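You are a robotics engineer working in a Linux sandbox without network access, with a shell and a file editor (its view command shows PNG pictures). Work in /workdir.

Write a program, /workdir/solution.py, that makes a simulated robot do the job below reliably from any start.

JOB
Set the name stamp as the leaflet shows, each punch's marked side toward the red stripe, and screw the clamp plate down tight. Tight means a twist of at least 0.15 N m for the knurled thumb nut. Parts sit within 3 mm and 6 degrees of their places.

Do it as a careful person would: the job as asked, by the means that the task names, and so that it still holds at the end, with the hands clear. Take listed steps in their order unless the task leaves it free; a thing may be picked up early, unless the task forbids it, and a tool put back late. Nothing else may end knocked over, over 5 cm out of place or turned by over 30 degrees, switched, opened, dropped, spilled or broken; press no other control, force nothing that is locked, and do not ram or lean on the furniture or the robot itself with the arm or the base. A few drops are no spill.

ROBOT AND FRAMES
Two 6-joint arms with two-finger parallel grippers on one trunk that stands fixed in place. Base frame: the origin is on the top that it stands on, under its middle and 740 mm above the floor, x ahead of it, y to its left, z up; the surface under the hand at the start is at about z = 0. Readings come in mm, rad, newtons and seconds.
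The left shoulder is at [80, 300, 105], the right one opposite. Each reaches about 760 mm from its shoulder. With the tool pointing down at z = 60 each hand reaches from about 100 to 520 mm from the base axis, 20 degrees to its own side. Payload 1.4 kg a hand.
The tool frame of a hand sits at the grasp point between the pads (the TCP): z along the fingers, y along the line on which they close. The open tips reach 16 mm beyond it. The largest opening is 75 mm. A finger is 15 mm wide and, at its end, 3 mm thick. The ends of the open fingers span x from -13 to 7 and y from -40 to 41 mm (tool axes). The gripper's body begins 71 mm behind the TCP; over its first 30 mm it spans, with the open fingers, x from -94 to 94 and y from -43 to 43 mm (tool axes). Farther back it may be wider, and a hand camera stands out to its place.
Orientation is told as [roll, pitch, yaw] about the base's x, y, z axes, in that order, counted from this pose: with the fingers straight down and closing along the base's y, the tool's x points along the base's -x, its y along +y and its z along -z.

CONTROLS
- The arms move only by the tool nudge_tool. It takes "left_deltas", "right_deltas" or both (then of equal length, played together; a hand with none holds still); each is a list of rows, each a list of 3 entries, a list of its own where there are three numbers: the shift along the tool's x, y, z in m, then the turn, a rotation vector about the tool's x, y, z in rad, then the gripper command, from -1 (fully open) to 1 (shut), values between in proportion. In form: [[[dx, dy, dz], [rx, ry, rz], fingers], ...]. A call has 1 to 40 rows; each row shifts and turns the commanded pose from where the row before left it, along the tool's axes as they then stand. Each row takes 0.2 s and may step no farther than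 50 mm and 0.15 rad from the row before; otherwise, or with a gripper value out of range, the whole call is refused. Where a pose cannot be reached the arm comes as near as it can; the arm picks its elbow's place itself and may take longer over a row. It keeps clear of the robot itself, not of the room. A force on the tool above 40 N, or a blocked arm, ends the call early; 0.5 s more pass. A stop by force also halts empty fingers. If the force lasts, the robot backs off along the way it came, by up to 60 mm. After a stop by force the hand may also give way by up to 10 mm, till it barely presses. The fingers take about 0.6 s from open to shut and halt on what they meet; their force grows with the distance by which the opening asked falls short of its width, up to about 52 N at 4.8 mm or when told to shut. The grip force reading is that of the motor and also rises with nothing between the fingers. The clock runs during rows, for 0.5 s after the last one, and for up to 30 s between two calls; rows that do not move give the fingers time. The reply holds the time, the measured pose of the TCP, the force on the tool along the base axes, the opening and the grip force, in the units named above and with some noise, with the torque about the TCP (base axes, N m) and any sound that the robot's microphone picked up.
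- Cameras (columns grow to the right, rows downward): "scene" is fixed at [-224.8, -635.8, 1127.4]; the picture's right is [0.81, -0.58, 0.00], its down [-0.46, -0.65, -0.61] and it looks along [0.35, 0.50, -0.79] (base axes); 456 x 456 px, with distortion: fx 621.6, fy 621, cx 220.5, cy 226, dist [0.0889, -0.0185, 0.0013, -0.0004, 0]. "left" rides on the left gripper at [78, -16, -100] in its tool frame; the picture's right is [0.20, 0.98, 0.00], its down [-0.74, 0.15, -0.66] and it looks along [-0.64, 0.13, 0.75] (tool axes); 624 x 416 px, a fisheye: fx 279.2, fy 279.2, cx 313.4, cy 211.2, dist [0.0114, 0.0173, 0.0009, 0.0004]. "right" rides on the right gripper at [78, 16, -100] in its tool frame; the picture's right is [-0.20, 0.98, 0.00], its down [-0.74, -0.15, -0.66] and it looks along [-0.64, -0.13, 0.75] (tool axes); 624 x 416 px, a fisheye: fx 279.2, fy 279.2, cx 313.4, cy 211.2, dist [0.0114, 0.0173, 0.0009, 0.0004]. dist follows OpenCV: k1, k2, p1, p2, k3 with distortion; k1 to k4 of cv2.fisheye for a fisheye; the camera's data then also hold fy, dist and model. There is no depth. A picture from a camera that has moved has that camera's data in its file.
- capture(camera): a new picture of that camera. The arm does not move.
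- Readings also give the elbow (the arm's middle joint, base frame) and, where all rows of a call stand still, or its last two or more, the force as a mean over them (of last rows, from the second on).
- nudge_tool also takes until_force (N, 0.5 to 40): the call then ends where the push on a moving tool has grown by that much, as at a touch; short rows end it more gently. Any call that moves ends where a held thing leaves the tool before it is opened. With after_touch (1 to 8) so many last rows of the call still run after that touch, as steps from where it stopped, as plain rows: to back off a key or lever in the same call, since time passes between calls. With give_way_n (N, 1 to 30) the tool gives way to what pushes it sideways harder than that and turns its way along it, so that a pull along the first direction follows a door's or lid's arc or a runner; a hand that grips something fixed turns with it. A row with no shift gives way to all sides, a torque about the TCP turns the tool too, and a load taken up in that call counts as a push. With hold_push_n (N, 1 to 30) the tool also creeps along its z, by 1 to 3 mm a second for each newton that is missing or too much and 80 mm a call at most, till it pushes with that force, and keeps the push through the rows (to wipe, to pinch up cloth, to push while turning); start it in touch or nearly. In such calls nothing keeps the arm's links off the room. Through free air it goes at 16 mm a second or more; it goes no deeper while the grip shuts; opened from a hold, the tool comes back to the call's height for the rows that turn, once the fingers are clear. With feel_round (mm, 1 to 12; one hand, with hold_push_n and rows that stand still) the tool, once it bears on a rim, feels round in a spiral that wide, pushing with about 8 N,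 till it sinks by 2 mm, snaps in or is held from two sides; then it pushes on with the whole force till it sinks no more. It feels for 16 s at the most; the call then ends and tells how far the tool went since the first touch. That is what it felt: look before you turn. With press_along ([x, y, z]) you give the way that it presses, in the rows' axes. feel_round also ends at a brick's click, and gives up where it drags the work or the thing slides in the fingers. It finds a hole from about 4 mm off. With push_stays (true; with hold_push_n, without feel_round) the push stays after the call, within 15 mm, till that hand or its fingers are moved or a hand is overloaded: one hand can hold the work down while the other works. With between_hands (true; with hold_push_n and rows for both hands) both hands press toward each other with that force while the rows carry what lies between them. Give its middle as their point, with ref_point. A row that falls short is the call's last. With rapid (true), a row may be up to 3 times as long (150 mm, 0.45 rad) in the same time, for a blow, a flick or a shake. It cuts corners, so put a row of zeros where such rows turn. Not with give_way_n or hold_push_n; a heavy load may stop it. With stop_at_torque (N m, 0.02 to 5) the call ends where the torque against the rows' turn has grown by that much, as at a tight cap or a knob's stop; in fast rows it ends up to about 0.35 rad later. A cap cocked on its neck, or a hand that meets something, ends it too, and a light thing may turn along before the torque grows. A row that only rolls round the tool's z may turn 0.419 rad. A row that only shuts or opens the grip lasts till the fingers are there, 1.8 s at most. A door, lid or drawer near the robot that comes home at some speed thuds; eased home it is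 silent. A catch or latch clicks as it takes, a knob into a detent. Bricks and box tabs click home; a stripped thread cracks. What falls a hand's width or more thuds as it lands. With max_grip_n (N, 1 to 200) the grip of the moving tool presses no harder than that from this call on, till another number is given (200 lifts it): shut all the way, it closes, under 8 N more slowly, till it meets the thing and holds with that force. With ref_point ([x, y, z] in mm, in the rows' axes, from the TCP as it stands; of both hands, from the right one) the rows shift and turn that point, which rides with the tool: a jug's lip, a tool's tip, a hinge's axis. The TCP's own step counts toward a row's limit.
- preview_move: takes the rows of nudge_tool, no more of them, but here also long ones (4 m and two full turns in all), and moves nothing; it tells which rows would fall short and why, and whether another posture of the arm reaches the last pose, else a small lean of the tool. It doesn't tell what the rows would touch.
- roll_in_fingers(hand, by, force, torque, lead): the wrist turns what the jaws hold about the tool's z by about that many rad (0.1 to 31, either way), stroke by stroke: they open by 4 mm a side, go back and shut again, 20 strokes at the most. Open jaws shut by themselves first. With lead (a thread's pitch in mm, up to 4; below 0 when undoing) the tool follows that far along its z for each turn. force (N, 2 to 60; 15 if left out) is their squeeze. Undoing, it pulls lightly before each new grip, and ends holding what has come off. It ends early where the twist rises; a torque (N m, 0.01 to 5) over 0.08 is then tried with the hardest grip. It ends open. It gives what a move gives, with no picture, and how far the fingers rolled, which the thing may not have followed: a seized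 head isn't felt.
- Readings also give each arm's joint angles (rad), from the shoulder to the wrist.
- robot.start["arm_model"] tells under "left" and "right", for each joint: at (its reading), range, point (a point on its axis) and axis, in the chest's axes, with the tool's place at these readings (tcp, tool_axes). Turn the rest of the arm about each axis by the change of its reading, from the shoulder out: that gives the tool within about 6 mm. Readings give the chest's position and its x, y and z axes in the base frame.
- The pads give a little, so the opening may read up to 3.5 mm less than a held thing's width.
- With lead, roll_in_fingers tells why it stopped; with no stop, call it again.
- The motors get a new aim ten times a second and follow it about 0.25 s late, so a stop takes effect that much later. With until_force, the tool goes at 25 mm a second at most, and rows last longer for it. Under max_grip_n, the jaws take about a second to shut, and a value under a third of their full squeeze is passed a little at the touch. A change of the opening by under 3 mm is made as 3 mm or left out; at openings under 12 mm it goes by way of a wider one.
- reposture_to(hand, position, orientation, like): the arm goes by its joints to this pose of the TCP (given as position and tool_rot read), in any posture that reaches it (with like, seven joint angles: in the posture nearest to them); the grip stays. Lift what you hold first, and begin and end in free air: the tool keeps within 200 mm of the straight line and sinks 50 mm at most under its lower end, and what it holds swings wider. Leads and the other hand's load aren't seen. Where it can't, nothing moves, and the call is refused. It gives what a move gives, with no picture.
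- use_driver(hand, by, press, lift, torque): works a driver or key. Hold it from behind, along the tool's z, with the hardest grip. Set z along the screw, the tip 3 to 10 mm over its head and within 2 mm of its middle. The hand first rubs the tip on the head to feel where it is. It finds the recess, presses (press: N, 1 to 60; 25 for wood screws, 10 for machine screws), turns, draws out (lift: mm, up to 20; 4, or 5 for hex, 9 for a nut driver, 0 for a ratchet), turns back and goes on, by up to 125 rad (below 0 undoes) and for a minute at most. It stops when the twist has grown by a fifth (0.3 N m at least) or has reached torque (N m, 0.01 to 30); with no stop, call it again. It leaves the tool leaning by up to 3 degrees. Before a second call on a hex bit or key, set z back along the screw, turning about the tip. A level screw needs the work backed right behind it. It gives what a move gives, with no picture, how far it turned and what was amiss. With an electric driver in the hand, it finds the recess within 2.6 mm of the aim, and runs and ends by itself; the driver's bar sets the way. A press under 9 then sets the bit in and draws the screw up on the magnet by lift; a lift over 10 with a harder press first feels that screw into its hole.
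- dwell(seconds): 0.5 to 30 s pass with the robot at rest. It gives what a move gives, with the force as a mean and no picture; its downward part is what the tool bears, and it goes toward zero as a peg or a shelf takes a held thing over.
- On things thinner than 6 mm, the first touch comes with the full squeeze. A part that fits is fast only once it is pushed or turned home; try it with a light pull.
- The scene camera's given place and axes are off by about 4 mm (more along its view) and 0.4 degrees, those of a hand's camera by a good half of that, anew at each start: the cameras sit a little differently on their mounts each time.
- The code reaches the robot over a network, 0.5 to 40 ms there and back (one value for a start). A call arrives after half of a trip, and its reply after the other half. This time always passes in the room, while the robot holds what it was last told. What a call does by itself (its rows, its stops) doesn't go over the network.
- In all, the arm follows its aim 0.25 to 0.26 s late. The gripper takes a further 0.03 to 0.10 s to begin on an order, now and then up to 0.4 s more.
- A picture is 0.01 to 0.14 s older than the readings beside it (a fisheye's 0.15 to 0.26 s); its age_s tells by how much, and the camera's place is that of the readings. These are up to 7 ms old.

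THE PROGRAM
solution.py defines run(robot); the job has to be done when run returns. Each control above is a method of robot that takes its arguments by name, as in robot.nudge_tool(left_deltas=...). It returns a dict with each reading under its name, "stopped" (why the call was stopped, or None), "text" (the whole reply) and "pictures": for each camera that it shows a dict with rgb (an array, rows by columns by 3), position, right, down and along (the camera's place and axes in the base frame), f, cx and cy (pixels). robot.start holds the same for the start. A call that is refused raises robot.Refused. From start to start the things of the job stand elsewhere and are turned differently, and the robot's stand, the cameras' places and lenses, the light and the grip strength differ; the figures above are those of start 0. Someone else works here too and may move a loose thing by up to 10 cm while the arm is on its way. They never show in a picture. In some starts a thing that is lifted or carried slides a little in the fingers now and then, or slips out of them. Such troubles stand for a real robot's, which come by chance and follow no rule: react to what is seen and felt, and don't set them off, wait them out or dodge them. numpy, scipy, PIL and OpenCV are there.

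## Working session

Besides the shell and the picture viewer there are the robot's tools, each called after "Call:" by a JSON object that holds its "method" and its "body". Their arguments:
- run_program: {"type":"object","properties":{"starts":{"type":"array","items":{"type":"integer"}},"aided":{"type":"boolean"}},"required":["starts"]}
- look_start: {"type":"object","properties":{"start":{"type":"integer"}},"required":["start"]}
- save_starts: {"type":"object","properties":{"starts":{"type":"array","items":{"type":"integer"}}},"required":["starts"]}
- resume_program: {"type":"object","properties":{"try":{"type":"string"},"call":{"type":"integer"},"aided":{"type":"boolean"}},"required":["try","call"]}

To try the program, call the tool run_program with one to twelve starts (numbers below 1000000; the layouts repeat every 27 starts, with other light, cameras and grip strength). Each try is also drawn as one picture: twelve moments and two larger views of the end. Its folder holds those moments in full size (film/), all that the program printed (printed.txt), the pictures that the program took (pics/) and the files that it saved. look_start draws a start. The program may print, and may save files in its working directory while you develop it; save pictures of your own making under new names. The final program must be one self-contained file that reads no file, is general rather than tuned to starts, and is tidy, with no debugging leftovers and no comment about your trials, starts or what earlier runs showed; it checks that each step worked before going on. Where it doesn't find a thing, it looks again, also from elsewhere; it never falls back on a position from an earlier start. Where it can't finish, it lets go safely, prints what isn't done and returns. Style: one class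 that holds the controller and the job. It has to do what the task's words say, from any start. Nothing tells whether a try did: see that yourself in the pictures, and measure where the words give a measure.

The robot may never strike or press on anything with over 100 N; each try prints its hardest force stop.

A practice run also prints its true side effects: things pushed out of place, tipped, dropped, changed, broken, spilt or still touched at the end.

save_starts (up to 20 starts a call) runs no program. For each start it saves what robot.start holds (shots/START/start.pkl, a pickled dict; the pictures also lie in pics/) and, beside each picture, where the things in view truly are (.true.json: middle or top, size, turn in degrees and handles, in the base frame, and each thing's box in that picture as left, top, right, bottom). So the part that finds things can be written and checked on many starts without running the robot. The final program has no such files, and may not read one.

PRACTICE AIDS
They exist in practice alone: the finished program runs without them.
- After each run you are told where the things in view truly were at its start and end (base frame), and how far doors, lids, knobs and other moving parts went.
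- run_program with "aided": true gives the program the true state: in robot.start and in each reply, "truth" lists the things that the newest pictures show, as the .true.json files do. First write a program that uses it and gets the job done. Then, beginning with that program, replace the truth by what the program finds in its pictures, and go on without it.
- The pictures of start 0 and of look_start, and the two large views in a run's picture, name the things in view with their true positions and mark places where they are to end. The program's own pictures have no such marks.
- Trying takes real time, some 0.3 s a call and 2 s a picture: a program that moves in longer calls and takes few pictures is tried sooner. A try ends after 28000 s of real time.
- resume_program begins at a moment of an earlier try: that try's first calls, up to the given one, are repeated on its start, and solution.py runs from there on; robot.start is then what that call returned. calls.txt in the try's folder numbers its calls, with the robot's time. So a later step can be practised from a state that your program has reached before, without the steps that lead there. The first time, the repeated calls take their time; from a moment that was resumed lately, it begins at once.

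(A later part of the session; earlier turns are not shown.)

```bash
cd /workdir && cat src/d_vision.py src/e_room.py
```

```text
    # What stands where

    def ground(self, points):
        return np.where((abs(points[..., :2]) < np.add(MAT, 1)).all(-1), MAT_TOP, 0.0)

    def pocket(self, row, index):
        """The pose of a punch that sits in a pocket."""
        x, letters = LINES[row]
        y = (index - (len(letters) - 1) / 2) * PITCH
        return self.holder @ pose((x, y, POCKET_FLOOR), -np.pi / 2 * Z)

    def boxes_of(self, thing, place=None):
        place = thing.pose if place is None else place
        if thing.kind == "punch":
            return [box(place, *FOOT), box(place, *SHANK[:3], 31)]
        if thing.kind == "plate":
            return [box(place, *PLATE, 0, PLATE_THICK)]
        return [box(place @ turned(Z, angle), NUT_RADIUS, 0.6 * NUT_RADIUS, 0, NUT_HIGH)
                for angle in np.pi / 3 * np.arange(3)]

    def trunk(self):
        """Boxes around the robot's mast and the feet of its arms."""
        solids = [box(self.base, 52, 52, 0, 90), box(self.base, 32, 32, 0, 600)]
        for arm in self.arms:
            foot = self.base @ arm.foot
            solids += [box(foot, 38, 102, 0, 5), box(foot, 45, 45, 0, 150)]
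        return solids

    def solids(self, but=()):
        """Boxes around all that stands on the mat and the table."""
        solids = self.trunk()
        for side in (1, -1):
            solids += [box(self.holder @ pose((0, side * STUD_Y, 0)), 4, 4, 28, STUD_TOP),
                       box(pose((PLATE_X, side * 90, 0)), 42, 7, 0, REST_TOP)]
        if not any(self.holder is other for other in but):
            solids.append(box(self.holder, *HOLDER, 0, HOLDER_TOP))
        for thing in [self.plate, *self.things]:
            if not any(thing is other for other in but):
                solids += self.boxes_of(thing)
        return solids

    def hidden(self, view, points, solids, grown=0.0):
        """Which points lie behind or in one of the solids, seen from the camera."""
        eye, hit = view.pose[:3, 3], np.zeros(len(points), bool)
        rays = (points - eye).astype(np.float32)
        for place, half in solids:
            start = (eye - place[:3, 3]) @ place[:3, :3]
            along = place[:3, :3].T.astype(np.float32) @ rays.T + 1e-6
            a, b = ((side * (half + grown) - start)[:, None].astype(np.float32) / along
                    for side in (-1, 1))
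            enter, leave = np.minimum(a, b).max(0), np.maximum(a, b).min(0)
            hit |= (enter < leave) & (enter < 0.995) & (leave > 0)
        return hit

    # Pictures

    def hand_points(self, arm, gap, step):
        """Points on the hand in the tool frame, one array for each convex piece."""
        pieces = [(piece + gap / 2 * Y) * (1, side, 1)
                  for piece in skin(FINGER, step) for side in (1, -1)]
        return pieces + skin(PALM, 2 * step) + skin(WRIST, 2 * step)

    def new_view(self, picture, place, arm=None):
        """A picture made ready for measuring, with the hand's own pixels masked."""
        rgb = cv2.GaussianBlur(picture["rgb"].astype(np.float32), (0, 0), 0.6)
        hand = np.zeros(rgb.shape[:2], np.uint8)
        if arm:
            for piece in self.hand_points(arm, arm.gap, 6):
                outline = pixels(picture, moved(inv(arm.camera), piece)).round().astype(np.int32)
                cv2.fillConvexPoly(hand, cv2.convexHull(outline), 1)
            grey = np.median(rgb[ndimage.binary_erosion(hand, iterations=8)], axis=0) + 5
            rgb *= grey.mean() / grey
        red, green, blue = rgb.transpose(2, 0, 1)
        light, top = (red + blue) / 2, np.maximum(np.maximum(red, green), blue)
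        colour = (np.maximum(red, green) - np.minimum(red, blue)) / (top + 20)
        yellow = np.minimum(red, green) - blue - 0.4 * abs(red - green)
        lit = cv2.erode((cv2.blur(top, (5, 5)) > 6).astype(np.float32), np.ones((9, 9)))
        return SimpleNamespace(
            lens=picture, pose=place, lit=lit, clear=lit * (1 - cv2.dilate(hand, np.ones((3, 3)))),
            channels=np.array([light, 200 * (green - red) / (green + red + 20),
                               200 * colour + np.maximum(light - 85, 0) / 1.5,
                               100 * yellow / (top + 20)]))

    def find_edges(self, view, edges, change, reach):
        """Searches across each edge point, so many pixels to both sides, for the steepest rise.
        Gives the pixels, the search directions, which points are in view and which were found."""
        at, ahead, aside = (project(view, moved(change, edges[:, :3] + step / 2))
                            for step in (0, edges[:, 3:6], edges[:, 6:9]))
        across = (ahead - at)[:, ::-1] * (1, -1)
        across *= (np.sign(((aside - at) * across).sum(1)) / (norm(across, axis=1) + 1e-9))[:, None]
        steps = np.arange(-reach - 1, reach + 1.1, 0.5)
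        line = at[:, None] + steps[:, None] * across[:, None]
        where = np.broadcast_arrays(edges[:, 9:10], line[..., 1], line[..., 0])
        profile = ndimage.map_coordinates(view.channels, where, order=1, mode="nearest")
        rise = 2 * ndimage.gaussian_filter1d(profile, 1.5, order=1) * sample(view.clear, line)
        peak = rise[:, 2:-2].argmax(1) + 2
        before, best, after = (rise[np.arange(len(peak)), peak + i] for i in (-1, 0, 1))
        offset = steps[peak] + np.clip((after - before) / (2 * best - before - after + 1e-6), -2, 2) / 4
        seen = sample(view.clear, at) > 0.99
        found = seen & (best > 5) & (best >= before) & (best >= after)
        return at + offset[:, None] * across, across, seen, found

    def align(self, view, edges, pivot, doubt, reaches, six=np.zeros(6)):
        """Fits edges to a picture by a twist about the pivot, whose covariance is the doubt."""
        to_pivot, nudges = inv(pivot), np.vstack([np.zeros(6), 1e-4 * np.eye(6)])
        for reach in reaches:
            change = pivot @ twisted(six) @ to_pivot
            target, across, seen, found = self.find_edges(view, edges, change, reach)
            found &= (edges[:, 10] == 0) | (reach <= 3)
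            for width in np.maximum(0.5, reach / np.array([2, 3, 5])):
                at = project(view, moved(pivot @ twisted(six + nudges) @ to_pivot, edges[:, :3]))
                off = ((at - target) * across).sum(-1)
                slope = (off[1:] - off[0]) / 1e-4
                weighted = slope * found / (1 + (off[0] / width) ** 2) / max(1, reach / 3) ** 2
                left = doubt @ inv(np.eye(6) + weighted @ slope.T @ doubt)
                six = left @ weighted @ (six @ slope - off[0])
        good = found & (abs(off[0]) < 1.2)
        return SimpleNamespace(six=six, doubt=left, change=pivot @ twisted(six) @ to_pivot,
                               seen=seen, good=good, share=good.sum() / max(seen.sum(), 10))

    def placed(self, edges, place):
        turn = place[:3, :3].T
        return np.hstack([moved(place, edges[:, :3]), edges[:, 3:6] @ turn, edges[:, 6:9] @ turn,
                          edges[:, 9:]])

    def mat_edges(self, view):
        edges = rectangle(MAT_TOP * Z, MAT, 1, GREEN, 4, step=8)
        edges[((view.pose[:3, 3] - edges[:, :3]) * edges[:, 6:9]).sum(1) < 0, 2] = 0
        return edges

    def holder_edges(self, view):
        """The holder's outline, and those rims of empty pockets whose wall faces the camera."""
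        taken = [thing.seat for thing in self.things]
        edges = [self.placed(rectangle(HOLDER_TOP * Z, HOLDER, 1, LIGHT, 2), self.holder)]
        for seat in (seat for seat in SEATS if seat not in taken):
            rim = rectangle((HOLDER_TOP - POCKET_FLOOR) * Z, POCKET[::-1], -1, LIGHT, 2.5, fine=True)
            rim = self.placed(rim, self.pocket(*seat))
            sight = rim[:, :3] - view.pose[:3, 3]
            edges.append(rim[(sight * rim[:, 6:9]).sum(1) > (sight ** 2).sum(1) / 700])
        return np.vstack(edges)

    def plate_edges(self, place):
        edges = [rectangle(x * X + PLATE_THICK * Z, half, -1, LIGHT, 2, fine=True)
                 for x, half in SLOTS] + [rectangle(PLATE_THICK * Z, PLATE, 1, LIGHT, 5)]
        return self.placed(np.vstack(edges), place)

    def in_sight(self, view, edges):
        inside = sample(view.lit, project(view, edges[:, :3])) > 0
        return edges[inside][~self.hidden(view, edges[inside, :3] + Z, self.solids())]

    def register(self, arm, view):
        """Finds the camera's true pose from the station's edges and calibrates the arm by it."""
        keep = np.exp(-abs(arm.q - arm.last_look).max() / 0.3)
        fade = np.r_[np.ones(30), np.full(6, keep)]
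        arm.model, arm.last_look = arm.model * fade, arm.q
        arm.doubt = arm.doubt * np.outer(fade, fade) + np.diag(ARM_SPREAD ** 2 * (1.0001 - fade ** 2))
        models = arm.model + np.vstack([np.zeros(36), 1e-4 * np.eye(36)])
        cameras = self.tool(arm, model=models) @ arm.camera
        view.pose = cameras[0]
        slope = twist(inv(cameras[1:]) @ view.pose).T / 1e-4
        doubt = slope @ arm.doubt @ slope.T
        fixed = self.in_sight(view, np.vstack([self.mat_edges(view), self.holder_edges(view)]))
        edges = fixed
        if self.plate_is_landmark:
            edges = np.vstack([fixed, self.in_sight(view, self.plate_edges(self.plate.pose))])
        fit = self.align(view, edges, view.pose, doubt, (7, 3, 2))
        wider = arm.doubt + np.diag(ARM_SPREAD ** 2) / 30
        wide = slope @ wider @ slope.T
        for guess in self.random.multivariate_normal(np.zeros(6), wide, 6 if arm.looks > 2 else 16):
            if fit.share > 0.85 or fit.seen.sum() < 30:
                break
            other = self.align(view, edges, view.pose, wide, (30, 20, 14, 7, 3, 2), guess)
            if other.share > fit.share + 0.1:
                fit, doubt, arm.doubt = other, wide, wider
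        good, seen = (np.add.reduceat(np.r_[part, 0], [0, len(fixed)]) for part in (fit.good, fit.seen))
        if good[0] > 0.75 * seen[0] > 40 and good[1] < 0.3 * seen[1] and seen[1] > 60:
            self.plate_is_landmark, self.plate.seat = False, None
            return self.register(arm, view)
        view.sure = fit.share > (0.6 if arm.looks else 0.8) and fit.good.sum() > 25
        view.fit = fit  # DBG
        if view.sure:
            gain = arm.doubt @ slope.T @ inv(doubt)
            arm.doubt -= gain @ (doubt - fit.doubt) @ gain.T
            seen_from = inv(fit.change) @ view.pose
            for _ in range(2):
                arm.model += gain @ twist(inv(seen_from) @ self.tool(arm) @ arm.camera)
            view.pose, arm.looks = seen_from, arm.looks + 1

    def look(self, arm):
        picture = self.robot.capture(camera=arm.name)["pictures"][arm.name]
        view = self.new_view(picture, None, arm)
        if arm.held:
            arm.held.pose = self.tool(arm) @ arm.held.grasp
        self.register(arm, view)
        if arm.held:
            arm.held.pose = self.tool(arm) @ arm.held.grasp
        return view

    def mount_camera(self, arm):
        """Finds where the camera sits on the hand, from the open fingers in the first picture."""
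        view = self.new_view(self.robot.start["pictures"][arm.name], arm.camera, arm)
        arm.lens, arm.window = view.lens, cv2.erode(view.clear, np.ones((21, 21)), borderValue=0)
        view.clear = view.lit
        edges = np.vstack([edge(*((np.array([a, b]) + arm.gap / 2 * Y) * (1, side, 1)),
                                out * (1, side, 1), PLAIN, step=2)
                           for a, b, out in FINGER_EDGES for side in (1, -1)])
        fit = self.align(view, edges, np.eye(4), np.diag([5.0, 4, 6, 0, 0, 0]), (10, 5, 2))
        if fit.share > 0.45:
            arm.camera = inv(fit.change) @ arm.camera

    # Letters

    def letter_patterns(self):
        """Each letter at each turn as seen on a small disc, and the part that its face covers."""
        disc = grid(np.arange(-7, 7.1, 0.7), np.arange(-7, 7.1, 0.7), 0)
        disc = disc[norm(disc, axis=1) < 7.4]
        angles = np.radians(np.arange(0, 360, 6))
        local = moved(turned(Z, -angles), disc)
        face = np.tile((abs(local[..., :2]) < (6.8, 5.7)).all(-1), (len(STROKES), 1))
        face = face / face.sum(1, keepdims=True)
        ink = np.vstack([stroke_image(letter, local, 0.45) for letter in STROKES])
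        ink -= (ink * face).sum(1, keepdims=True)
        ink *= face / np.sqrt((ink ** 2 * face).sum(1, keepdims=True))
        return SimpleNamespace(disc=disc, angles=angles, face=face.T, ink=ink.T)

    def guess_letter(self, view, middle):
        """The letter and the pose of the upright punch whose face best matches near a point."""
        patterns, middles = self.patterns, middle + grid(range(-2, 3), range(-2, 3), 0)
        patches = sample(view.channels[LIGHT], project(view, middles[:, None] + patterns.disc))
        spread = np.sqrt(abs(patches ** 2 @ patterns.face - (patches @ patterns.face) ** 2))
        match = (patches @ patterns.ink / (spread + 2)).reshape(len(middles), len(STROKES), -1)
        at, letter, angle = np.unravel_index(match.argmax(), match.shape)
        place = pose(middles[at] - FACE_Z * Z, patterns.angles[angle] * Z)
        return list(STROKES)[letter], place, match.max()

    def fit_letter(self, view, letter, place):
        """Shifts and turns a punch in the plane of its face till its letter matches the picture.
        Gives the pose and the correlation."""
        points = grid(np.arange(-6.5, 6.6, 0.5), np.arange(-5.5, 5.6, 0.5), FACE_Z)
        ink = stroke_image(letter, points, 0.2 + norm(view.pose[:3, 3] - place[:3, 3]) / 900)
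        nudges = twisted(np.vstack([np.zeros(6), np.diag([.2, .2, 0, 0, 0, .04])[[0, 1, 5]]]))
        for _ in range(6):
            at = project(view, moved(place @ nudges, points))
            shown = sample(view.clear, at[0]) > 0.99
            if shown.mean() < 0.35:
                return place, 0.0
            light = sample(view.channels[LIGHT], at[:, shown])
            terms = np.column_stack([*(light[0] - light[1:]), ink[shown], np.ones(shown.sum())])
            step = np.clip(np.linalg.lstsq(terms, light[0], rcond=None)[0][:3], -4, 4)
            place = place @ pose((.2 * step[0], .2 * step[1], 0), .04 * step[2] * Z)
        return place, np.corrcoef(light[0] + 1e-3 * ink[shown], ink[shown])[0, 1]

    def read_letter(self, view, middle):
        letter, place, match = self.guess_letter(view, middle)
        if match > 0.55:
            letter, place, _ = self.guess_letter(view, place[:3, 3] + FACE_Z * Z)
            place, match = self.fit_letter(view, letter, place)
        return letter, place, match

    def letters_in(self, view):
        """The upright punches that a picture shows from above: letter, pose and correlation."""
        eye, height = view.pose[:3, 3], MAT_TOP + FACE_Z
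        span = min(1.4 * (eye[2] - height), 240)
        xs, ys = (np.arange(max(c - span, -half - 70), min(c + span, half + 70))
                  for c, half in zip(eye, MAT))
        points = plane(xs, ys, height)
        at = project(view, points)
        light = sample(view.channels[LIGHT], at).astype(np.float32)
        around = cv2.morphologyEx(light, cv2.MORPH_OPEN, np.ones((6, 6)))
        white = cv2.blur((light - around) / (around + 40), (10, 10))
        white = cv2.GaussianBlur(white, (0, 0), 2) * sample(view.clear, at)
        peaks = (white == cv2.dilate(white, np.ones((13, 13)))) & (white > 0.15)
        middles = points[peaks][np.argsort(-white[peaks])]
        metal = [box(self.holder, *HOLDER, 0, HOLDER_TOP), *self.boxes_of(self.plate)]
        found = []
        for middle in middles[~self.hidden(view, middles - 12 * Z, metal, 1)][:24]:
            middle = eye + (middle - eye) * (self.ground(middle) + FACE_Z - eye[2]) / (height - eye[2])
            letter, place, match = self.read_letter(view, middle)
            if match > 0.86 and all(norm(place[:3, 3] - other[1][:3, 3]) > 8 for other in found):
                found.append((letter, place, match))
        return found

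    def side_contrast(self, view, punch, place, side):
        """How uneven a broad side of an upright punch looks; None where it isn't seen well."""
        points = moved(place, grid(range(-4, 5), side * SHANK[1], MARK_Z + np.arange(-3, 4)))
        sight, at = view.pose[:3, 3] - points[0], project(view, points)
        if (norm(sight) > 280 or side * sight @ place[:3, 1] < 0.45 * norm(sight)
                or sample(view.clear, at).min() < 0.99
                or self.hidden(view, points[::2], self.solids(but=[punch]), 1.5).any()):
            return None
        light = sample(view.channels[LIGHT], at)
        return light.std() / (light.mean() + 10)

    # Outlines

    def likeness(self, view, kind, but=()):
        """For each pixel, 1 where it has the colour of a punch or a nut and -1 where it hasn't;
        0 where the hand or something known may be seen."""
        known = np.zeros(view.clear.shape, np.uint8)
        solids = self.solids(but if kind == "punch" else [*but, self.plate, self.holder])
        for place, half in solids + [(place, half + (6, 6, 0)) for place, half in self.trunk()]:
            long = np.eye(3)[half.argmax()]
            cuts = np.linspace(-half.max(), half.max(), int(half.max() / 25) + 2)
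            for a, b in zip(cuts, cuts[1:]):
                piece = place @ pose((a + b) / 2 * long), half * (1 - long) + (b - a) / 2 * long + 1.5
                outline = project(view, corners(piece))
                if np.ptp(outline, axis=0).max() < 400:
                    cv2.fillConvexPoly(known, cv2.convexHull(outline.round().astype(np.int32)), 1)
        shown = view.clear * (1 - known)
        like = (view.channels[YELLOW] - 15) / 4 if kind == "nut" else (25 - view.channels[PLAIN]) / 8
        like = np.where(shown > 0, np.clip(like, -1, 1), -1).astype(np.float32)
        return shown * cv2.morphologyEx(like, cv2.MORPH_CLOSE, np.ones((7, 7)))

    def fit_outline(self, views, thing, places, spread=(3, 3, 0, 0, 0, 0.15)):
        """Moves each of some poses till the thing's edges lie within its colour in all views.
        Gives the best pose and the share of the edges that lie within."""
        points, likes = body(thing.kind), [self.likeness(view, thing.kind, [thing]) for view in views]
        if thing.kind == "nut":
            # The foot of a nut mirrors the ground.
            points = points[points[:, 2] > 0]
        gains = [cv2.GaussianBlur(np.minimum(like, 0.3 * like), (0, 0), 1.2) for like in likes]
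        middles = moved(places, points).mean(1, keepdims=True)
        for scale in np.repeat([1, 0.6, 0.35, 0.2, 0.1], 2):
            steps = self.random.normal(size=(len(places), max(12, 60 // len(places)), 6))
            steps[:, 0] = 0
            tried = about(middles, twisted(steps * scale * spread)) @ places[:, None]
            at = moved(tried, points)
            scores = sum(sample(gain, project(view, at)).mean(-1) for view, gain in zip(views, gains))
            places = tried[np.arange(len(places)), scores.argmax(1)]
        self.dbg_scores = scores.max(1) / len(views)  # DBG
        place = places[scores.max(1).argmax()]
        inner = moved(place, 0.9 * points + 0.1 * points.mean(0))
        like = np.concatenate([sample(like, project(view, inner)) for view, like in zip(views, likes)])
        return place, (like > 0).sum() / max((like != 0).sum(), 0.3 * len(like))

    def fit_plate(self, view, place, spread=(2, 2, 0, 0, 0, .02)):
        fit = self.align(view, self.plate_edges(place), place, np.diag(np.square(spread)), (9, 3, 2))
        return fit.change @ place, fit.share

    def fit_nut(self, view, place):
        """Shifts a nut till the rims of its top and of its hole match the picture."""
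        edges = np.vstack([self.placed(edge((radius, -1, NUT_HIGH), (radius, 1, NUT_HIGH), side, LIGHT), turn)
                           for radius, side, count in ((NUT_RADIUS, -X, 16), (NUT_HOLE, X, 8))
                           for turn in place @ turned(Z, np.arange(count) * 2 * np.pi / count)])
        fit = self.align(view, edges, place, np.diag([4.0, 4, 0, 0, 0, 0]), (5, 3, 2))
        self.say("   fit_nut", fit.six[:2], "%.2f" % fit.share)  # DBG
        return fit.change @ place if fit.share > 0.6 else place

    def measure(self, view, thing):
        """Where a picture shows a thing, near to its noted pose; None if it isn't there."""
        if thing.kind == "plate":
            place, match = self.fit_plate(view, thing.pose)
        elif thing.letter:
            place, match = self.fit_letter(view, thing.letter, thing.pose)
        else:
            place, match = self.fit_outline([view], thing, thing.pose[None])
            place = self.fit_nut(view, place) if thing.kind == "nut" else place
        self.say("   measure", thing.kind, thing.letter, twist(inv(thing.pose) @ place) * [1, 1, 1, 57, 57, 57], round(match, 2))  # DBG
        return place if match > 0.7 else None

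    # Keeping clear of things

    def relief(self, but=()):
        """A height map with a cell per mm, in layers that are grown sideways more and more."""
        heights = np.zeros(2 * RELIEF_SPAN, np.float32)
        solids = [box(np.eye(4), *MAT, 0, MAT_TOP)] + self.solids(but)
        for points in sorted(map(corners, solids), key=lambda points: points[:, 2].max()):
            outline = (points[:, :2] + RELIEF_SPAN)[:, ::-1].round().astype(np.int32)
            cv2.fillConvexPoly(heights, cv2.convexHull(outline), points[:, 2].max())
        return np.dstack([cv2.dilate(heights, cv2.getStructuringElement(
            cv2.MORPH_ELLIPSE, (2 * grown + 1, 2 * grown + 1))) for grown in RELIEF_GROWTH])

    def clearance(self, relief, places, points):
        """For each pose, about how far the points that ride with it stay from everything."""
        at = moved(places, points)
        cells = np.clip(at[..., :2] + RELIEF_SPAN + 0.5, 0, 2 * RELIEF_SPAN - 1).astype(int)
        above = (at[..., 2:] - relief[cells[..., 0], cells[..., 1]]).min(-2)
        room = np.maximum(above, np.r_[-np.inf, RELIEF_GROWTH[:-1]]).min(-1)
        sheet = moved(inv(self.leaflet.pose), at)
        beside = abs(sheet[..., 1]) - self.leaflet.half
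        return np.minimum(room, np.maximum(-sheet[..., 0] - 2, beside - 8).min(-1))

    def outline(self, arm, opening):
        """Points on the whole hand, in the tool frame."""
        camera = np.vstack(skin(CAMERA, 14)) * (1, arm.side, 1)
        tips = [(piece + opening / 2 * Y) * (1, side, 1)
                for piece in skin(FINGER[:2], 5) for side in (1, -1)]
        return np.vstack([camera, *tips, *self.hand_points(arm, opening, 13)])

    def carried(self, arm):
        """Points on the hand and on what it holds, in the tool frame."""
        solids = self.boxes_of(arm.held, arm.held.grasp) if arm.held else []
        return np.vstack([self.outline(arm, max(arm.opening, arm.gap)),
                          *(moved(place, grid(*[np.linspace(-h, h, int(h / 6) + 2) for h in half]))
                            for place, half in solids)])

    def above(self, arm, tool):
        """The pose straight above a tool pose at which the hand is free to travel."""
        level = CEILING + (4 if arm.held else 12)
        return pose(max(0, level - moved(tool, self.carried(arm))[:, 2].min()) * Z) @ tool

    def rise(self, arm):
        tool = self.tool(arm)
        goal = self.above(arm, tool)
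        if goal[2, 3] > tool[2, 3] + 5:
            self.glide(arm, goal, step=7, free=False)

    def make_way(self, arm):
        for other in self.arms:
            if other is not arm and not other.parked:
                self.park(other)

    def travel(self, arm, goal):
        """Takes an arm to the goal's link angles, with the other one out of the way."""
        self.make_way(arm)
        if not self.arc(arm, goal):
            self.park(arm)
            if not self.arc(arm, goal):
                raise RuntimeError("there is no clear way for the hand")

    def arc(self, arm, goal, leeway=8):
        """Moves the joints on the lowest arc that clears everything. Tells whether there is one."""
        if np.isnan(goal).any():
            raise RuntimeError("a pose is out of reach")
        self.rise(arm)
        if arm.astray:
            self.resync(arm)
        start, points, s = self.links(arm), self.carried(arm), np.linspace(0, 1, 61)[:, None]
        relief = np.maximum(self.relief(but=[arm.held]), CEILING)
        ahead = np.clip(s * 1.3 - 0.15, 0, 1)
        ahead, bump = ahead ** 2 * (3 - 2 * ahead), np.sin(np.pi / 2 * np.clip(4 - abs(8 * s - 4), 0, 1))
        best = None
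        for rise in (0, .04, .08, .13, .2, .3, .45):
            path = start + (goal - start) * (ahead if rise else s) - rise * bump * np.eye(6)[1]
            tools = self.tool(arm, path)
            room = self.clearance(relief, tools, points)
            gone = np.r_[0, np.cumsum(norm(np.diff(moved(tools, points[::40]), axis=0), axis=2).max(1))]
            needed = np.minimum(11, np.minimum(min(room[0], 3) - 2 + gone / 8,
                                               min(room[-1], 3) - 2 + (gone[-1] - gone) / 8))
            if best is None or (room - needed).min() > best[0] + 1:
                best = (room - needed).min(), path, gone
            if best[0] >= 0:
                break
        spare, path, gone = best
        if spare < -leeway:
            return False
        marks = gone[-1] * eased(gone[-1] / 40 + 3)
        self.drive(arm, np.column_stack([np.interp(marks, gone, joint) for joint in path.T]))
        return True

    def park(self, arm):
        self.arc(arm, np.array([0.35 * arm.side, 0.0, 1.55, 1.35, 0, 0]), leeway=np.inf)
        arm.parked = True
```

```bash
cd /workdir && cat src/f_search.py src/g_handle.py
```

```text
    # Finding things

    def find_station(self):
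        """Finds the mat in the scene camera, which tells roughly where the robot stands."""
        picture = self.robot.capture(camera="scene")["pictures"]["scene"]
        view = self.new_view(picture, camera_pose(picture))
        points = plane(np.arange(-100, 800, 4), np.arange(-800, 800, 4), MAT_TOP)
        green = view.channels[GREEN] - np.percentile(view.channels[GREEN], 94) + 25
        green = np.clip(sample(green, project(view, points)), -15, 15)
        patches = [(2, 0, 0, *MAT), (-1, 0, 0, *np.add(MAT, 40)), (-2, HOLDER_X, 0, *HOLDER),
                   (-2, PLATE_X, 0, *PLATE)]
        mat = best_place(points, green, patches, np.radians(np.arange(-20, 20.1, 1)))
        self.base = inv(mat @ pose(-MAT_TOP * Z))

    def top_view(self, points, images):
        """The mean of one image for each view of this search, at the points that they show."""
        total, count = 0, 0.3
        for view, image in zip(self.views, images):
            sight = view.pose[:3, 3] - points
            values = sample(image, project(view, points)) * (sight[..., 2] > 0.5 * norm(sight, axis=-1))
            total, count = total + values, count + abs(values)
        return total / count

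    def find_leaflet(self):
        """Finds the leaflet's lower edge, where the wood ends and colourless paper begins."""
        points = plane(np.arange(MAT[0] + 2, 300, 2), np.arange(-450, 450, 2), 6)
        paper = self.top_view(points, [view.clear * np.clip(2 - abs(view.channels[GREEN]) / 5, -1, 1)
                                       for view in self.views])
        patches = [(1, 8, 0, 8, LEAFLET_HALF), (-1, -8, 0, 8, LEAFLET_HALF),
                   (-2, 4, LEAFLET_HALF + 20, 4, 20), (-2, 4, -LEAFLET_HALF - 20, 4, 20)]
        foot = best_place(points, paper, patches, np.radians(np.arange(-15, 15.1, 0.5)))
        self.leaflet = SimpleNamespace(pose=foot @ turned(Y, LEAFLET_LEAN), half=LEAFLET_HALF)
        self.say("leaflet", foot[:2, 3], heading(foot) * 57)  # DBG

    def outlooks(self, arm):
        """Many safe poses from which an arm can look around: their link angles, and the share of
        the station's edges that each shows."""
        if arm.outlooks is None:
            options = grid(range(-200, 161, 45), range(-420, 421, 60), (85, 120),
                           np.radians(np.arange(0, 360, 30)), (-25, 0, 25))
            tools = hand_poses(options[:, :3], *options[:, 3:].T)
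            tools = tools[self.effort(arm, tools) < 3]
            tools = tools[self.clearance(np.maximum(self.relief(), CEILING), tools,
                                         self.outline(arm, 75)[::3]) > 11.9]
            marks = np.vstack([rectangle(MAT_TOP * Z, MAT, 1, GREEN, 4, step=20),
                               rectangle((HOLDER_X, 0, HOLDER_TOP), HOLDER, 1, LIGHT, 2, step=8)])
            shown = sample(arm.window, pixels(arm.lens, moved(inv(tools @ arm.camera), marks[:, :3])))
            arm.outlooks = self.links_for(arm, tools), shown.mean(1)
        return arm.outlooks

    def sharpness(self, arm, cameras, points, normal):
        """From 0 to 1, how well camera poses show points on surfaces that face the normal."""
        sight = cameras[:, None, :3, 3] - points
        distance = norm(sight, axis=-1)
        return (sample(arm.window, pixels(arm.lens, moved(inv(cameras), points)))
                * np.clip((280 - distance) / 120, 0, 1)
                * np.clip((sight @ normal / distance - 0.64) / 0.22, 0, 1))

    def inspect(self, points, normal=Z, need=0.5):
        """Looks from places that this search has not used yet till the points are seen well."""
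        cameras = [self.tool(arm, self.outlooks(arm)[0]) @ arm.camera for arm in self.arms]
        offers = [self.sharpness(*pair, points, normal) for pair in zip(self.arms, cameras)]
        wanted, eyes = np.full(len(points), need), [view.pose[:3, 3] for view in self.views]
        for _ in range(4 + len(points) // 25):
            choices = []
            for arm, places, offer in zip(self.arms, cameras, offers):
                (links, shown), gain = arm.outlooks, np.minimum(offer, wanted).sum(1) / need
                for eye in eyes:
                    gain[norm(places[:, :3, 3] - eye, axis=1) < 45] = 0
                gain[(gain < 0.3 + len(points) / 150) | (shown < 0.1)] = 0
                worth = gain * (1 + shown) / (3 + 1.5 * abs(links - arm.q).max(1) + 8 * arm.parked)
                choices.append((worth.max(), arm, worth.argmax(), places, offer))
            worth, arm, index, places, offer = max(choices, key=lambda choice: choice[0])
            if worth <= 0:
                return
            eyes.append(places[index, :3, 3])
            if self.look_from(arm, arm.outlooks[0][index]):
                wanted = np.maximum(wanted - offer[index], 0)

    def look_from(self, arm, links):
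        """Adds a view to this search. Tells whether that worked."""
        arm.opening = 75.0
        try:
            self.travel(arm, links)
        except RuntimeError:
            return False
        view = self.look(arm)
        if view.sure:
            self.views.append(view)
            self.note_letters(view)
        return view.sure

    def calibrate(self, arm):
        """Looks from several postures that show much of the station."""
        links, shown = self.outlooks(arm)
        worth = shown.copy()
        for _ in range(8):
            best = links[worth.argmax()]
            self.look_from(arm, best)
            if arm.looks >= 3:
                return
            worth *= np.minimum(norm((links - best) * (3, 2, 2, 1, 1, 0.7), axis=1) / 2, 1)
        raise RuntimeError(f"the {arm.name} camera does not find the holder")

    def note_letters(self, view):
        """Notes the punches that a picture shows beyond doubt, or as an earlier picture did."""
        for letter, place, match in self.letters_in(view):
            again = any(letter == other and norm(place[:3, 3] - at) < 2.5 for other, at in self.reads)
            self.reads.append((letter, place[:3, 3]))
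            if match < 0.93 and not again:
                continue
            punch = self.thing_at("punch", place[:3, 3])
            if not punch:
                punch = self.new_thing("punch", place)
                self.things.append(punch)
            if match > punch.match and not punch.seat:
                if letter in SYMMETRIC and place[:3, 0] @ punch.pose[:3, 0] < 0:
                    place = place @ turned(Z, np.pi)
                same = letter == punch.letter and place[:3, 0] @ punch.pose[:3, 0] > 0.95
                punch.sided = letter not in SYMMETRIC or (punch.sided and same)
                punch.letter, punch.pose, punch.match = letter, place, match

    def thing_at(self, kind, point):
        return next((thing for thing in self.things if thing.kind == kind
                     and norm(moved(thing.pose, body(kind)).mean(0)[:2] - point[:2]) < 12), None)

    def forget(self, thing):
        self.things = [other for other in self.things if other is not thing]

    def strays(self, kind):
        """The places where all views agree on the colour of a thing that isn't noted yet."""
        points = plane(np.arange(-250, 251, 2), np.arange(-460, 461, 2), 7)
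        points[..., 2] += self.ground(points)
        solid = self.top_view(points, [self.likeness(view, kind) for view in self.views]) > 0.5
        sheet = moved(inv(self.leaflet.pose), points)
        solid &= (sheet[..., 0] < 0) | (abs(sheet[..., 1]) > self.leaflet.half)
        labels, count = ndimage.label(ndimage.binary_opening(solid, np.ones((4, 4))))
        blobs = [points[labels == label + 1] for label in range(count)]
        self.say("strays", kind, [(blob.mean(0)[:2].round().tolist(), len(blob)) for blob in blobs])  # DBG
        return [blob.mean(0) for blob in blobs if 30 < len(blob) < 450]

    def close_views(self, point):
        """The few views of this search that show a point from nearest."""
        views = [view for view in self.views if sample(view.clear, project(view, point[None]))[0]]
        return sorted(views, key=lambda view: norm(view.pose[:3, 3] - point))[:4]

    def examine(self, kind, point):
        """Finds how a stray thing lies, by its outline from above and from the side."""
        tilts = [(0, 0), (40, 0), (90, 0)] if kind == "nut" else [(0, 0), (0, 90), (99, 0), (180, 0)]
        thing, normal = self.new_thing(kind, None), Z
        for looks in range(5):
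            if looks or kind == "punch":
                self.inspect(point[None], normal)
            views = self.close_views(point)
            if self.thing_at(kind, point) or not views:
                return
            starts = pose((*point[:2], self.ground(point)), np.outer(np.radians(range(0, 360, 30)), Z))
            starts = (starts @ resting(kind, tilts)[:, None]).reshape(-1, 4, 4)
            thing.pose, match = self.fit_outline(views, thing, starts, (4, 4, 0, 0, 0, 0.2))
            self.say("  examine", kind, point, len(views), "match %.2f" % match, thing.pose[:3, 3], thing.pose[:3, 2], np.sort(self.dbg_scores.reshape(len(tilts), -1))[:, -1], np.sort(self.dbg_scores.reshape(len(tilts), -1))[:, -4])  # DBG
            if match < 0.9 and looks >= 2:
                thing.pose, match = self.fit_outline(views, thing, np.tile(thing.pose, (20, 1, 1)),
                                                     (3, 3, 3, 0.3, 0.3, 0.3))
            point, upright = moved(thing.pose, body(kind)).mean(0), thing.pose[2, 2] > 0.95
            if match < 0.6 and looks:
                return
            if match > 0.9 and (upright and kind == "nut" or not upright and looks):
                break
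            side = np.cross(Z, thing.pose[:3, 2]) if not upright else self.random.normal(size=3) * (X + Y)
            side *= np.sign(side @ (point - views[0].pose[:3, 3])) * (-1) ** looks
            normal = (Z + 0.7 * side / (norm(side) + 1e-6)) / 1.22
        if match > 0.8:
            self.things.append(thing)

    def look_over(self, middle, radius):
        """Begins a new search: looks over the part of the table that lies around a point."""
        points = grid(range(-200, 201, 20), range(-400, 401, 20), 30)
        self.views, self.reads = [], []
        self.inspect(points[norm(points[:, :2] - middle[:2], axis=1) < radius], need=0.15)

    def note_strays(self, middle, radius):
        for kind in ("punch", "nut"):
            for point in self.strays(kind):
                if norm(point[:2] - middle[:2]) < radius + 20 and not self.thing_at(kind, point):
                    self.examine(kind, point)
        for punch in self.things:
            for view in self.close_views(punch.pose[:3, 3]) if punch.letter else ():
                self.note_mark(view, punch)
        self.say("things", " ".join("%s%s(%.0f,%.0f)" % (t.letter or t.kind, "" if t.pose[2, 2] > .95 else "~", *t.pose[:2, 3]) for t in self.things if not t.seat))  # DBG

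    def search(self, middle=np.zeros(2), radius=500):
        self.look_over(middle, radius)
        self.note_strays(middle, radius)

    def find_marked_side(self, punch):
        """Turns the noted pose of a punch with a symmetric letter so that -y is its marked side."""
        self.views = []
        for side in (-1, 1, -1, 1):
            normal = (0.8 * side * punch.pose[:3, 1] + 0.6 * Z)
            seen = len(self.views)
            self.inspect(moved(punch.pose, [MARK_Z * Z]), normal)
            for view in self.views[seen:]:
                self.note_mark(view, punch)
            if punch.sided:
                return
        self.forget(punch)
        raise RuntimeError(f"the marked side of punch {punch.letter} was not seen")

    def note_mark(self, view, punch):
        if punch.sided:
            return
        place, match = self.fit_letter(view, punch.letter, punch.pose)
        for side in (-1, 1) if match > 0.75 else ():
            contrast = self.side_contrast(view, punch, place, side)
            if contrast is not None and not 0.085 < contrast < 0.15:
                self.say("  mark", punch.letter, punch.pose[:2, 3], side, round(contrast, 3))  # DBG
                if (contrast > 0.1) == (side > 0):
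                    punch.pose = punch.pose @ turned(Z, np.pi)
                punch.sided = True

    # Planning grasps

    def effort(self, arm, tools):
        """How awkward tool poses are for an arm; infinite where it can't take them and rise."""
        tilt = np.arccos(np.clip(-tools[..., 2, 2], -1, 1))
        costs, level = np.full(tilt.shape, np.inf), (tilt < 0.97) & (abs(tools[..., 2, 1]) < 0.2)
        if level.any():
            both = np.stack([tools[level], pose(45 * Z) @ tools[level]])
            links = self.links_for(arm, both, margin=0.1)
            cramped = (np.maximum(0.4 - np.minimum(links - LOW, HIGH - links), 0) ** 2).sum(-1)
            room = self.room_from_body(arm, both, links)
            usable = (links[..., 2] > 0.6) & (arm.side * links[..., 0] > -1.55) & (room > 0)
            for barred in arm.barred:
                usable &= abs(links - barred).max(-1) > 0.12
            cost = 30 * cramped + (np.maximum(45 - room, 0) / 15) ** 2
            costs[level] = np.where(usable, cost, np.inf).max(0) + 4 * tilt[level] ** 2
        return costs

    def room_from_body(self, arm, tools, links):
        """About how much nearer the hand may come to the arm's foot, its upper arm and the mast."""
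        points = moved(inv(self.base @ arm.foot) @ tools, [(-30, 0, -70), (80, -30 * arm.side, -130), -TCP])
        palm, camera, wrist = np.moveaxis(points, -2, 0)
        swing, shoulder, mast = links[..., 0], links[..., 1], -arm.foot[:3, 3]
        out = np.stack([np.cos(swing), np.sin(swing), 0 * swing], -1)
        upper = out * np.sin(shoulder)[..., None] + Z * np.cos(shoulder)[..., None]
        camera = camera - LINKS[0] - LINKS[1][0] * out
        camera -= upper * np.maximum((camera * upper).sum(-1, keepdims=True), 0)
        return np.min([norm(palm - 50 * Z, axis=-1) - 140, norm(palm - mast - 50 * Z, axis=-1) - 105,
                       norm(camera, axis=-1) - 50, norm((wrist - mast)[..., :2], axis=-1) - 90], 0)

    def permitted(self, arm, tool):
        """Asks the robot whether an arm gets down to a pose without meeting its own body."""
        self.make_way(arm)
        top, goal = self.links_for(arm, pose([45 * Z, 0 * Z]) @ tool, margin=0)
        aims = np.vstack([np.linspace(arm.aim, top - arm.model[6:12], 14), goal - arm.model[6:12]])
        aims[:14, 1] -= 0.3 * np.sin(np.linspace(0, np.pi, 14))
        answer = self.robot.preview_move(**self.rows(arm, aims[1:]))["text"]
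        if "fall short" in answer:
            self.say("   barred", answer[:150])  # DBG
            arm.barred.append(goal)
        return "fall short" not in answer

    def add_crowding(self, costs, relief, tools, outline):
        """Adds to the costs of tool poses for how near the hand comes to things."""
        usable = np.isfinite(costs)
        room = self.clearance(relief, pose(1.5 * Z) @ tools[usable], outline)
        costs[usable] += np.where(room > 1.5, np.maximum(8 - room, 0) ** 2 / 5, np.inf)

    def stopovers(self, thing, relief):
        """Poses in which a thing can be put down on the way."""
        if thing.kind == "plate":
            return pose([(PLATE_X, 0, REST_TOP)])
        free = (abs(relief[..., 0] - MAT_TOP) < 0.5).astype(np.uint8)
        cells = grid(range(-140, 141, 4), range(-340, 341, 4))
        room = cv2.distanceTransform(free, cv2.DIST_L2, 5)[tuple((cells + RELIEF_SPAN).astype(int).T)]
        worth = np.minimum(room, 45) - abs(cells[:, 1]) / 25 + self.random.random(len(cells))
        spots, worth = [], np.where(room > 24, worth, 0)
        while len(spots) < 12 and worth.max() > 0:
            spots.append([*cells[worth.argmax()], MAT_TOP])
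            worth[norm(cells - spots[-1][:2], axis=1) < 60] = 0
        tilts = [(0, 0)]
        if thing.pose[2, 2] < 0.9:
            tilts += [(0, 90), (99, 0)] if thing.kind == "punch" else [(25, 0), (45, 0)]
        turns = turned(Z, np.radians(np.arange(0, 360, 20)))[:, None] @ resting(thing.kind, tilts)
        return (pose(spots)[:, None, None] @ turns).reshape(-1, 4, 4)

    def plan(self, thing, finish):
        """The cheapest chain of grasps that ends in one which the finish, a cost for each arm and
        grasp, allows. Gives its first link: arm, grasp, and the pose to put the thing down in."""
        grasps, relief = self.grasps[thing.kind], self.relief(but=[thing])
        outlines = [self.outline(arm, OPENING[thing.kind]) for arm in self.arms]
        first = np.array([self.effort(arm, thing.pose @ grasps.poses) for arm in self.arms])
        for costs, outline in zip(first, outlines):
            self.add_crowding(costs, relief, thing.pose @ grasps.poses, outline)
        first += grasps.drawbacks + 3 * thing.tries * self.random.random(first.shape)
        direct = first + finish + (np.inf if thing.kind == "punch" and not thing.letter else 0)
        a, g = np.unravel_index(direct.argmin(), direct.shape)
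        link = SimpleNamespace(cost=direct[a, g], thing=thing, arm=self.arms[a],
                               grasp=grasps.poses[g], stopover=None)
        if link.cost < REGRASP:
            self.say("  plan", thing.letter or thing.kind, thing.pose[:2, 3].round(), "%.1f direct" % link.cost, link.arm.name, grasps.leans[g], grasps.drawbacks[g])  # DBG
            return link
        keep = ~grasps.odd | (first.min(0) < np.sort(first.min(0))[:40].max())
        poses, first, finish = grasps.poses[keep], first[:, keep], finish[:, keep]
        places = self.stopovers(thing, relief)
        costs = np.array([self.effort(arm, places[:, None] @ poses) for arm in self.arms])
        checked = np.zeros(len(places), bool)
        while True:
            onward = finish
            for _ in range(3):
                rest = costs + (onward + grasps.drawbacks[keep])[:, None]
                via = costs + rest.min((0, 2))[:, None] + REGRASP
                onward = np.minimum(finish, via.min(1))
            total = first + via.min(1)
            a, g = np.unravel_index(total.argmin(), total.shape)
            place = via[a, :, g].argmin()
            if not total[a, g] < link.cost:
                self.say("  plan", thing.letter or thing.kind, thing.pose[:2, 3].round(), "%.1f direct" % link.cost, link.arm.name)  # DBG
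                return link
            if checked[place]:
                self.say("  plan", thing.letter or thing.kind, thing.pose[:2, 3].round(), "%.1f" % total[a, g], self.arms[a].name, grasps.leans[keep][g], grasps.drawbacks[keep][g], "->", places[place][:2, 3].round(), places[place][:3, 2])  # DBG
                return SimpleNamespace(cost=total[a, g], thing=thing, arm=self.arms[a],
                                       grasp=poses[g], stopover=places[place])
            checked[place] = True
            for row, outline in zip(costs[:, place], outlines):
                self.add_crowding(row, relief, places[place] @ poses, outline)

    # Picking up and putting down

    def hover(self, arm, tool):
        """Brings the hand above a tool pose and looks."""
        self.travel(arm, self.links_for(arm, self.above(arm, tool), margin=0))
        return self.look(arm)

    def lose(self, thing, why):
        self.forget(thing)
        self.lost.append(thing)
        raise RuntimeError(f"the {thing.kind} {why}")

    def pick(self, arm, thing, grasp):
        arm.opening = OPENING[thing.kind]
        view = self.hover(arm, thing.pose @ grasp)
        place = self.measure(view, thing)
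        if place is None or (thing.letter and thing.letter
                             != self.guess_letter(view, moved(place, [FACE_Z * Z])[0])[0]):
            self.lose(thing, "is no longer where it was seen")
        thing.pose = place
        self.take(arm, thing, place @ grasp)

    def take(self, arm, thing, goal):
        """Lowers the open hand to the goal, grips, notes how it holds the thing, and lifts it."""
        self.glide(arm, self.above(arm, goal), goal)
        self.settle(arm, goal, 1.0)
        self.say("   at grasp", twist(inv(goal) @ self.tool(arm)) * [1, 1, 1, 57, 57, 57])  # DBG
        self.grip(arm, 0)
        if not self.holds(arm, thing):
            self.grip(arm, OPENING[thing.kind])
            self.lose(thing, "was missed by the fingers")
        if thing.kind == "plate":
            self.plate_is_landmark = False
        thing.grasp = inv(self.tool(arm)) @ thing.pose
        if thing.kind == "punch":
            # The pads turn a punch square to themselves.
            axis = thing.grasp[:3, abs(thing.grasp[1, :3]).argmax()]
            thing.grasp = about(10 * Z, pose(turn=np.cross(axis, Y) * np.sign(axis[1]))) @ thing.grasp
        if thing.kind != "plate":
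            thing.grasp[1, 3] -= moved(thing.grasp, body(thing.kind))[:, 1].mean()
        thing.pose = self.tool(arm) @ thing.grasp
        self.say("   holds", arm.gap, twist(inv(goal) @ thing.pose @ inv(thing.grasp)) * [1, 1, 1, 57, 57, 57])  # DBG
        arm.held = thing
        self.look(arm)  # DBG
        self.rise(arm)

    def holds(self, arm, thing):
        return HOLD[thing.kind][0] < arm.gap < HOLD[thing.kind][1]

    def release(self, arm, place, opening):
        """Lets go of a thing that now has the given pose, and lifts the hand off it."""
        arm.held.pose, arm.held = place, None
        self.grip(arm, opening)
        self.rise(arm)

    def put(self, arm, place):
        thing = arm.held
        goal = place @ inv(thing.grasp)
        self.hover(arm, goal)
        self.glide(arm, self.above(arm, goal), pose(4 * Z) @ goal)
        self.glide(arm, pose(-1.5 * Z) @ goal, step=1.5, free=False)
        off = (self.tool(arm) @ thing.grasp - place)[:3, 3]
        self.say("   put", off)  # DBG
        self.release(arm, pose(off * (1, 1, 0)) @ place, OPENING[thing.kind])
        if place[2, 2] < 0.99 or (thing.kind == "punch" and not thing.letter):
            self.forget(thing)
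            self.search(place[:3, 3], 30)

    def put_aside(self, arm):
        """Puts what a hand holds down on the nearest good place."""
        thing, relief = arm.held, self.relief(but=[arm.held])
        places = self.stopovers(thing, relief)
        tools = places @ inv(thing.grasp)
        costs = self.effort(arm, tools)
        self.add_crowding(costs, relief, tools, self.outline(arm, OPENING[thing.kind]))
        costs += REGRASP * (1 - places[:, 2, 2]) + norm(tools - self.tool(arm), axis=(1, 2)) / 100
        self.put(arm, places[costs.argmin()])

    def loose(self, kind, letter=None):
        """The things that may serve: those with the letter, or else those not read yet."""
        things = [thing for thing in self.things if thing.kind == kind and not thing.seat]
        return ([thing for thing in things if thing.letter == letter]
                or [thing for thing in things if not thing.letter])

    def fetch(self, kind, letter, finish):
        """Gets a thing into a hand, in a grasp that the finish allows. Gives the arm."""
        for _ in range(24):
            if kind != "plate" and not self.loose(kind, letter):
                self.search()
            things = [self.plate] if kind == "plate" else self.loose(kind, letter)
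            if not things:
                raise RuntimeError(f"no {kind} {letter or ''} was found")
            for thing in things:
                if thing.letter and not thing.sided:
                    self.find_marked_side(thing)
            link = min((self.plan(thing, finish) for thing in things), key=lambda link: link.cost)
            if not np.isfinite(link.cost):
                self.lose(link.thing, "can't be reached")
            if not all(self.permitted(link.arm, place @ link.grasp)
                       for place in (link.thing.pose, link.stopover) if place is not None):
                continue
            self.pick(link.arm, link.thing, link.grasp)
            if link.stopover is None:
                return link.arm
            self.put(link.arm, link.stopover)
        raise RuntimeError(f"the {kind} could not be brought into a good grasp")

    def recover(self):
        """Empties the hands, and looks for what has gone missing."""
        for arm in self.arms:
            thing = arm.held
            if thing:
                thing.tries += 1
                self.grip(arm, 0)
                if self.holds(arm, thing):
                    self.put_aside(arm)
                else:
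                    thing.pose, arm.held = self.tool(arm) @ thing.grasp, None
                    self.forget(thing)
                    self.lost.append(thing)
        while self.lost:
            self.search(self.lost[-1].pose[:3, 3], 125)
            self.lost.pop()
```

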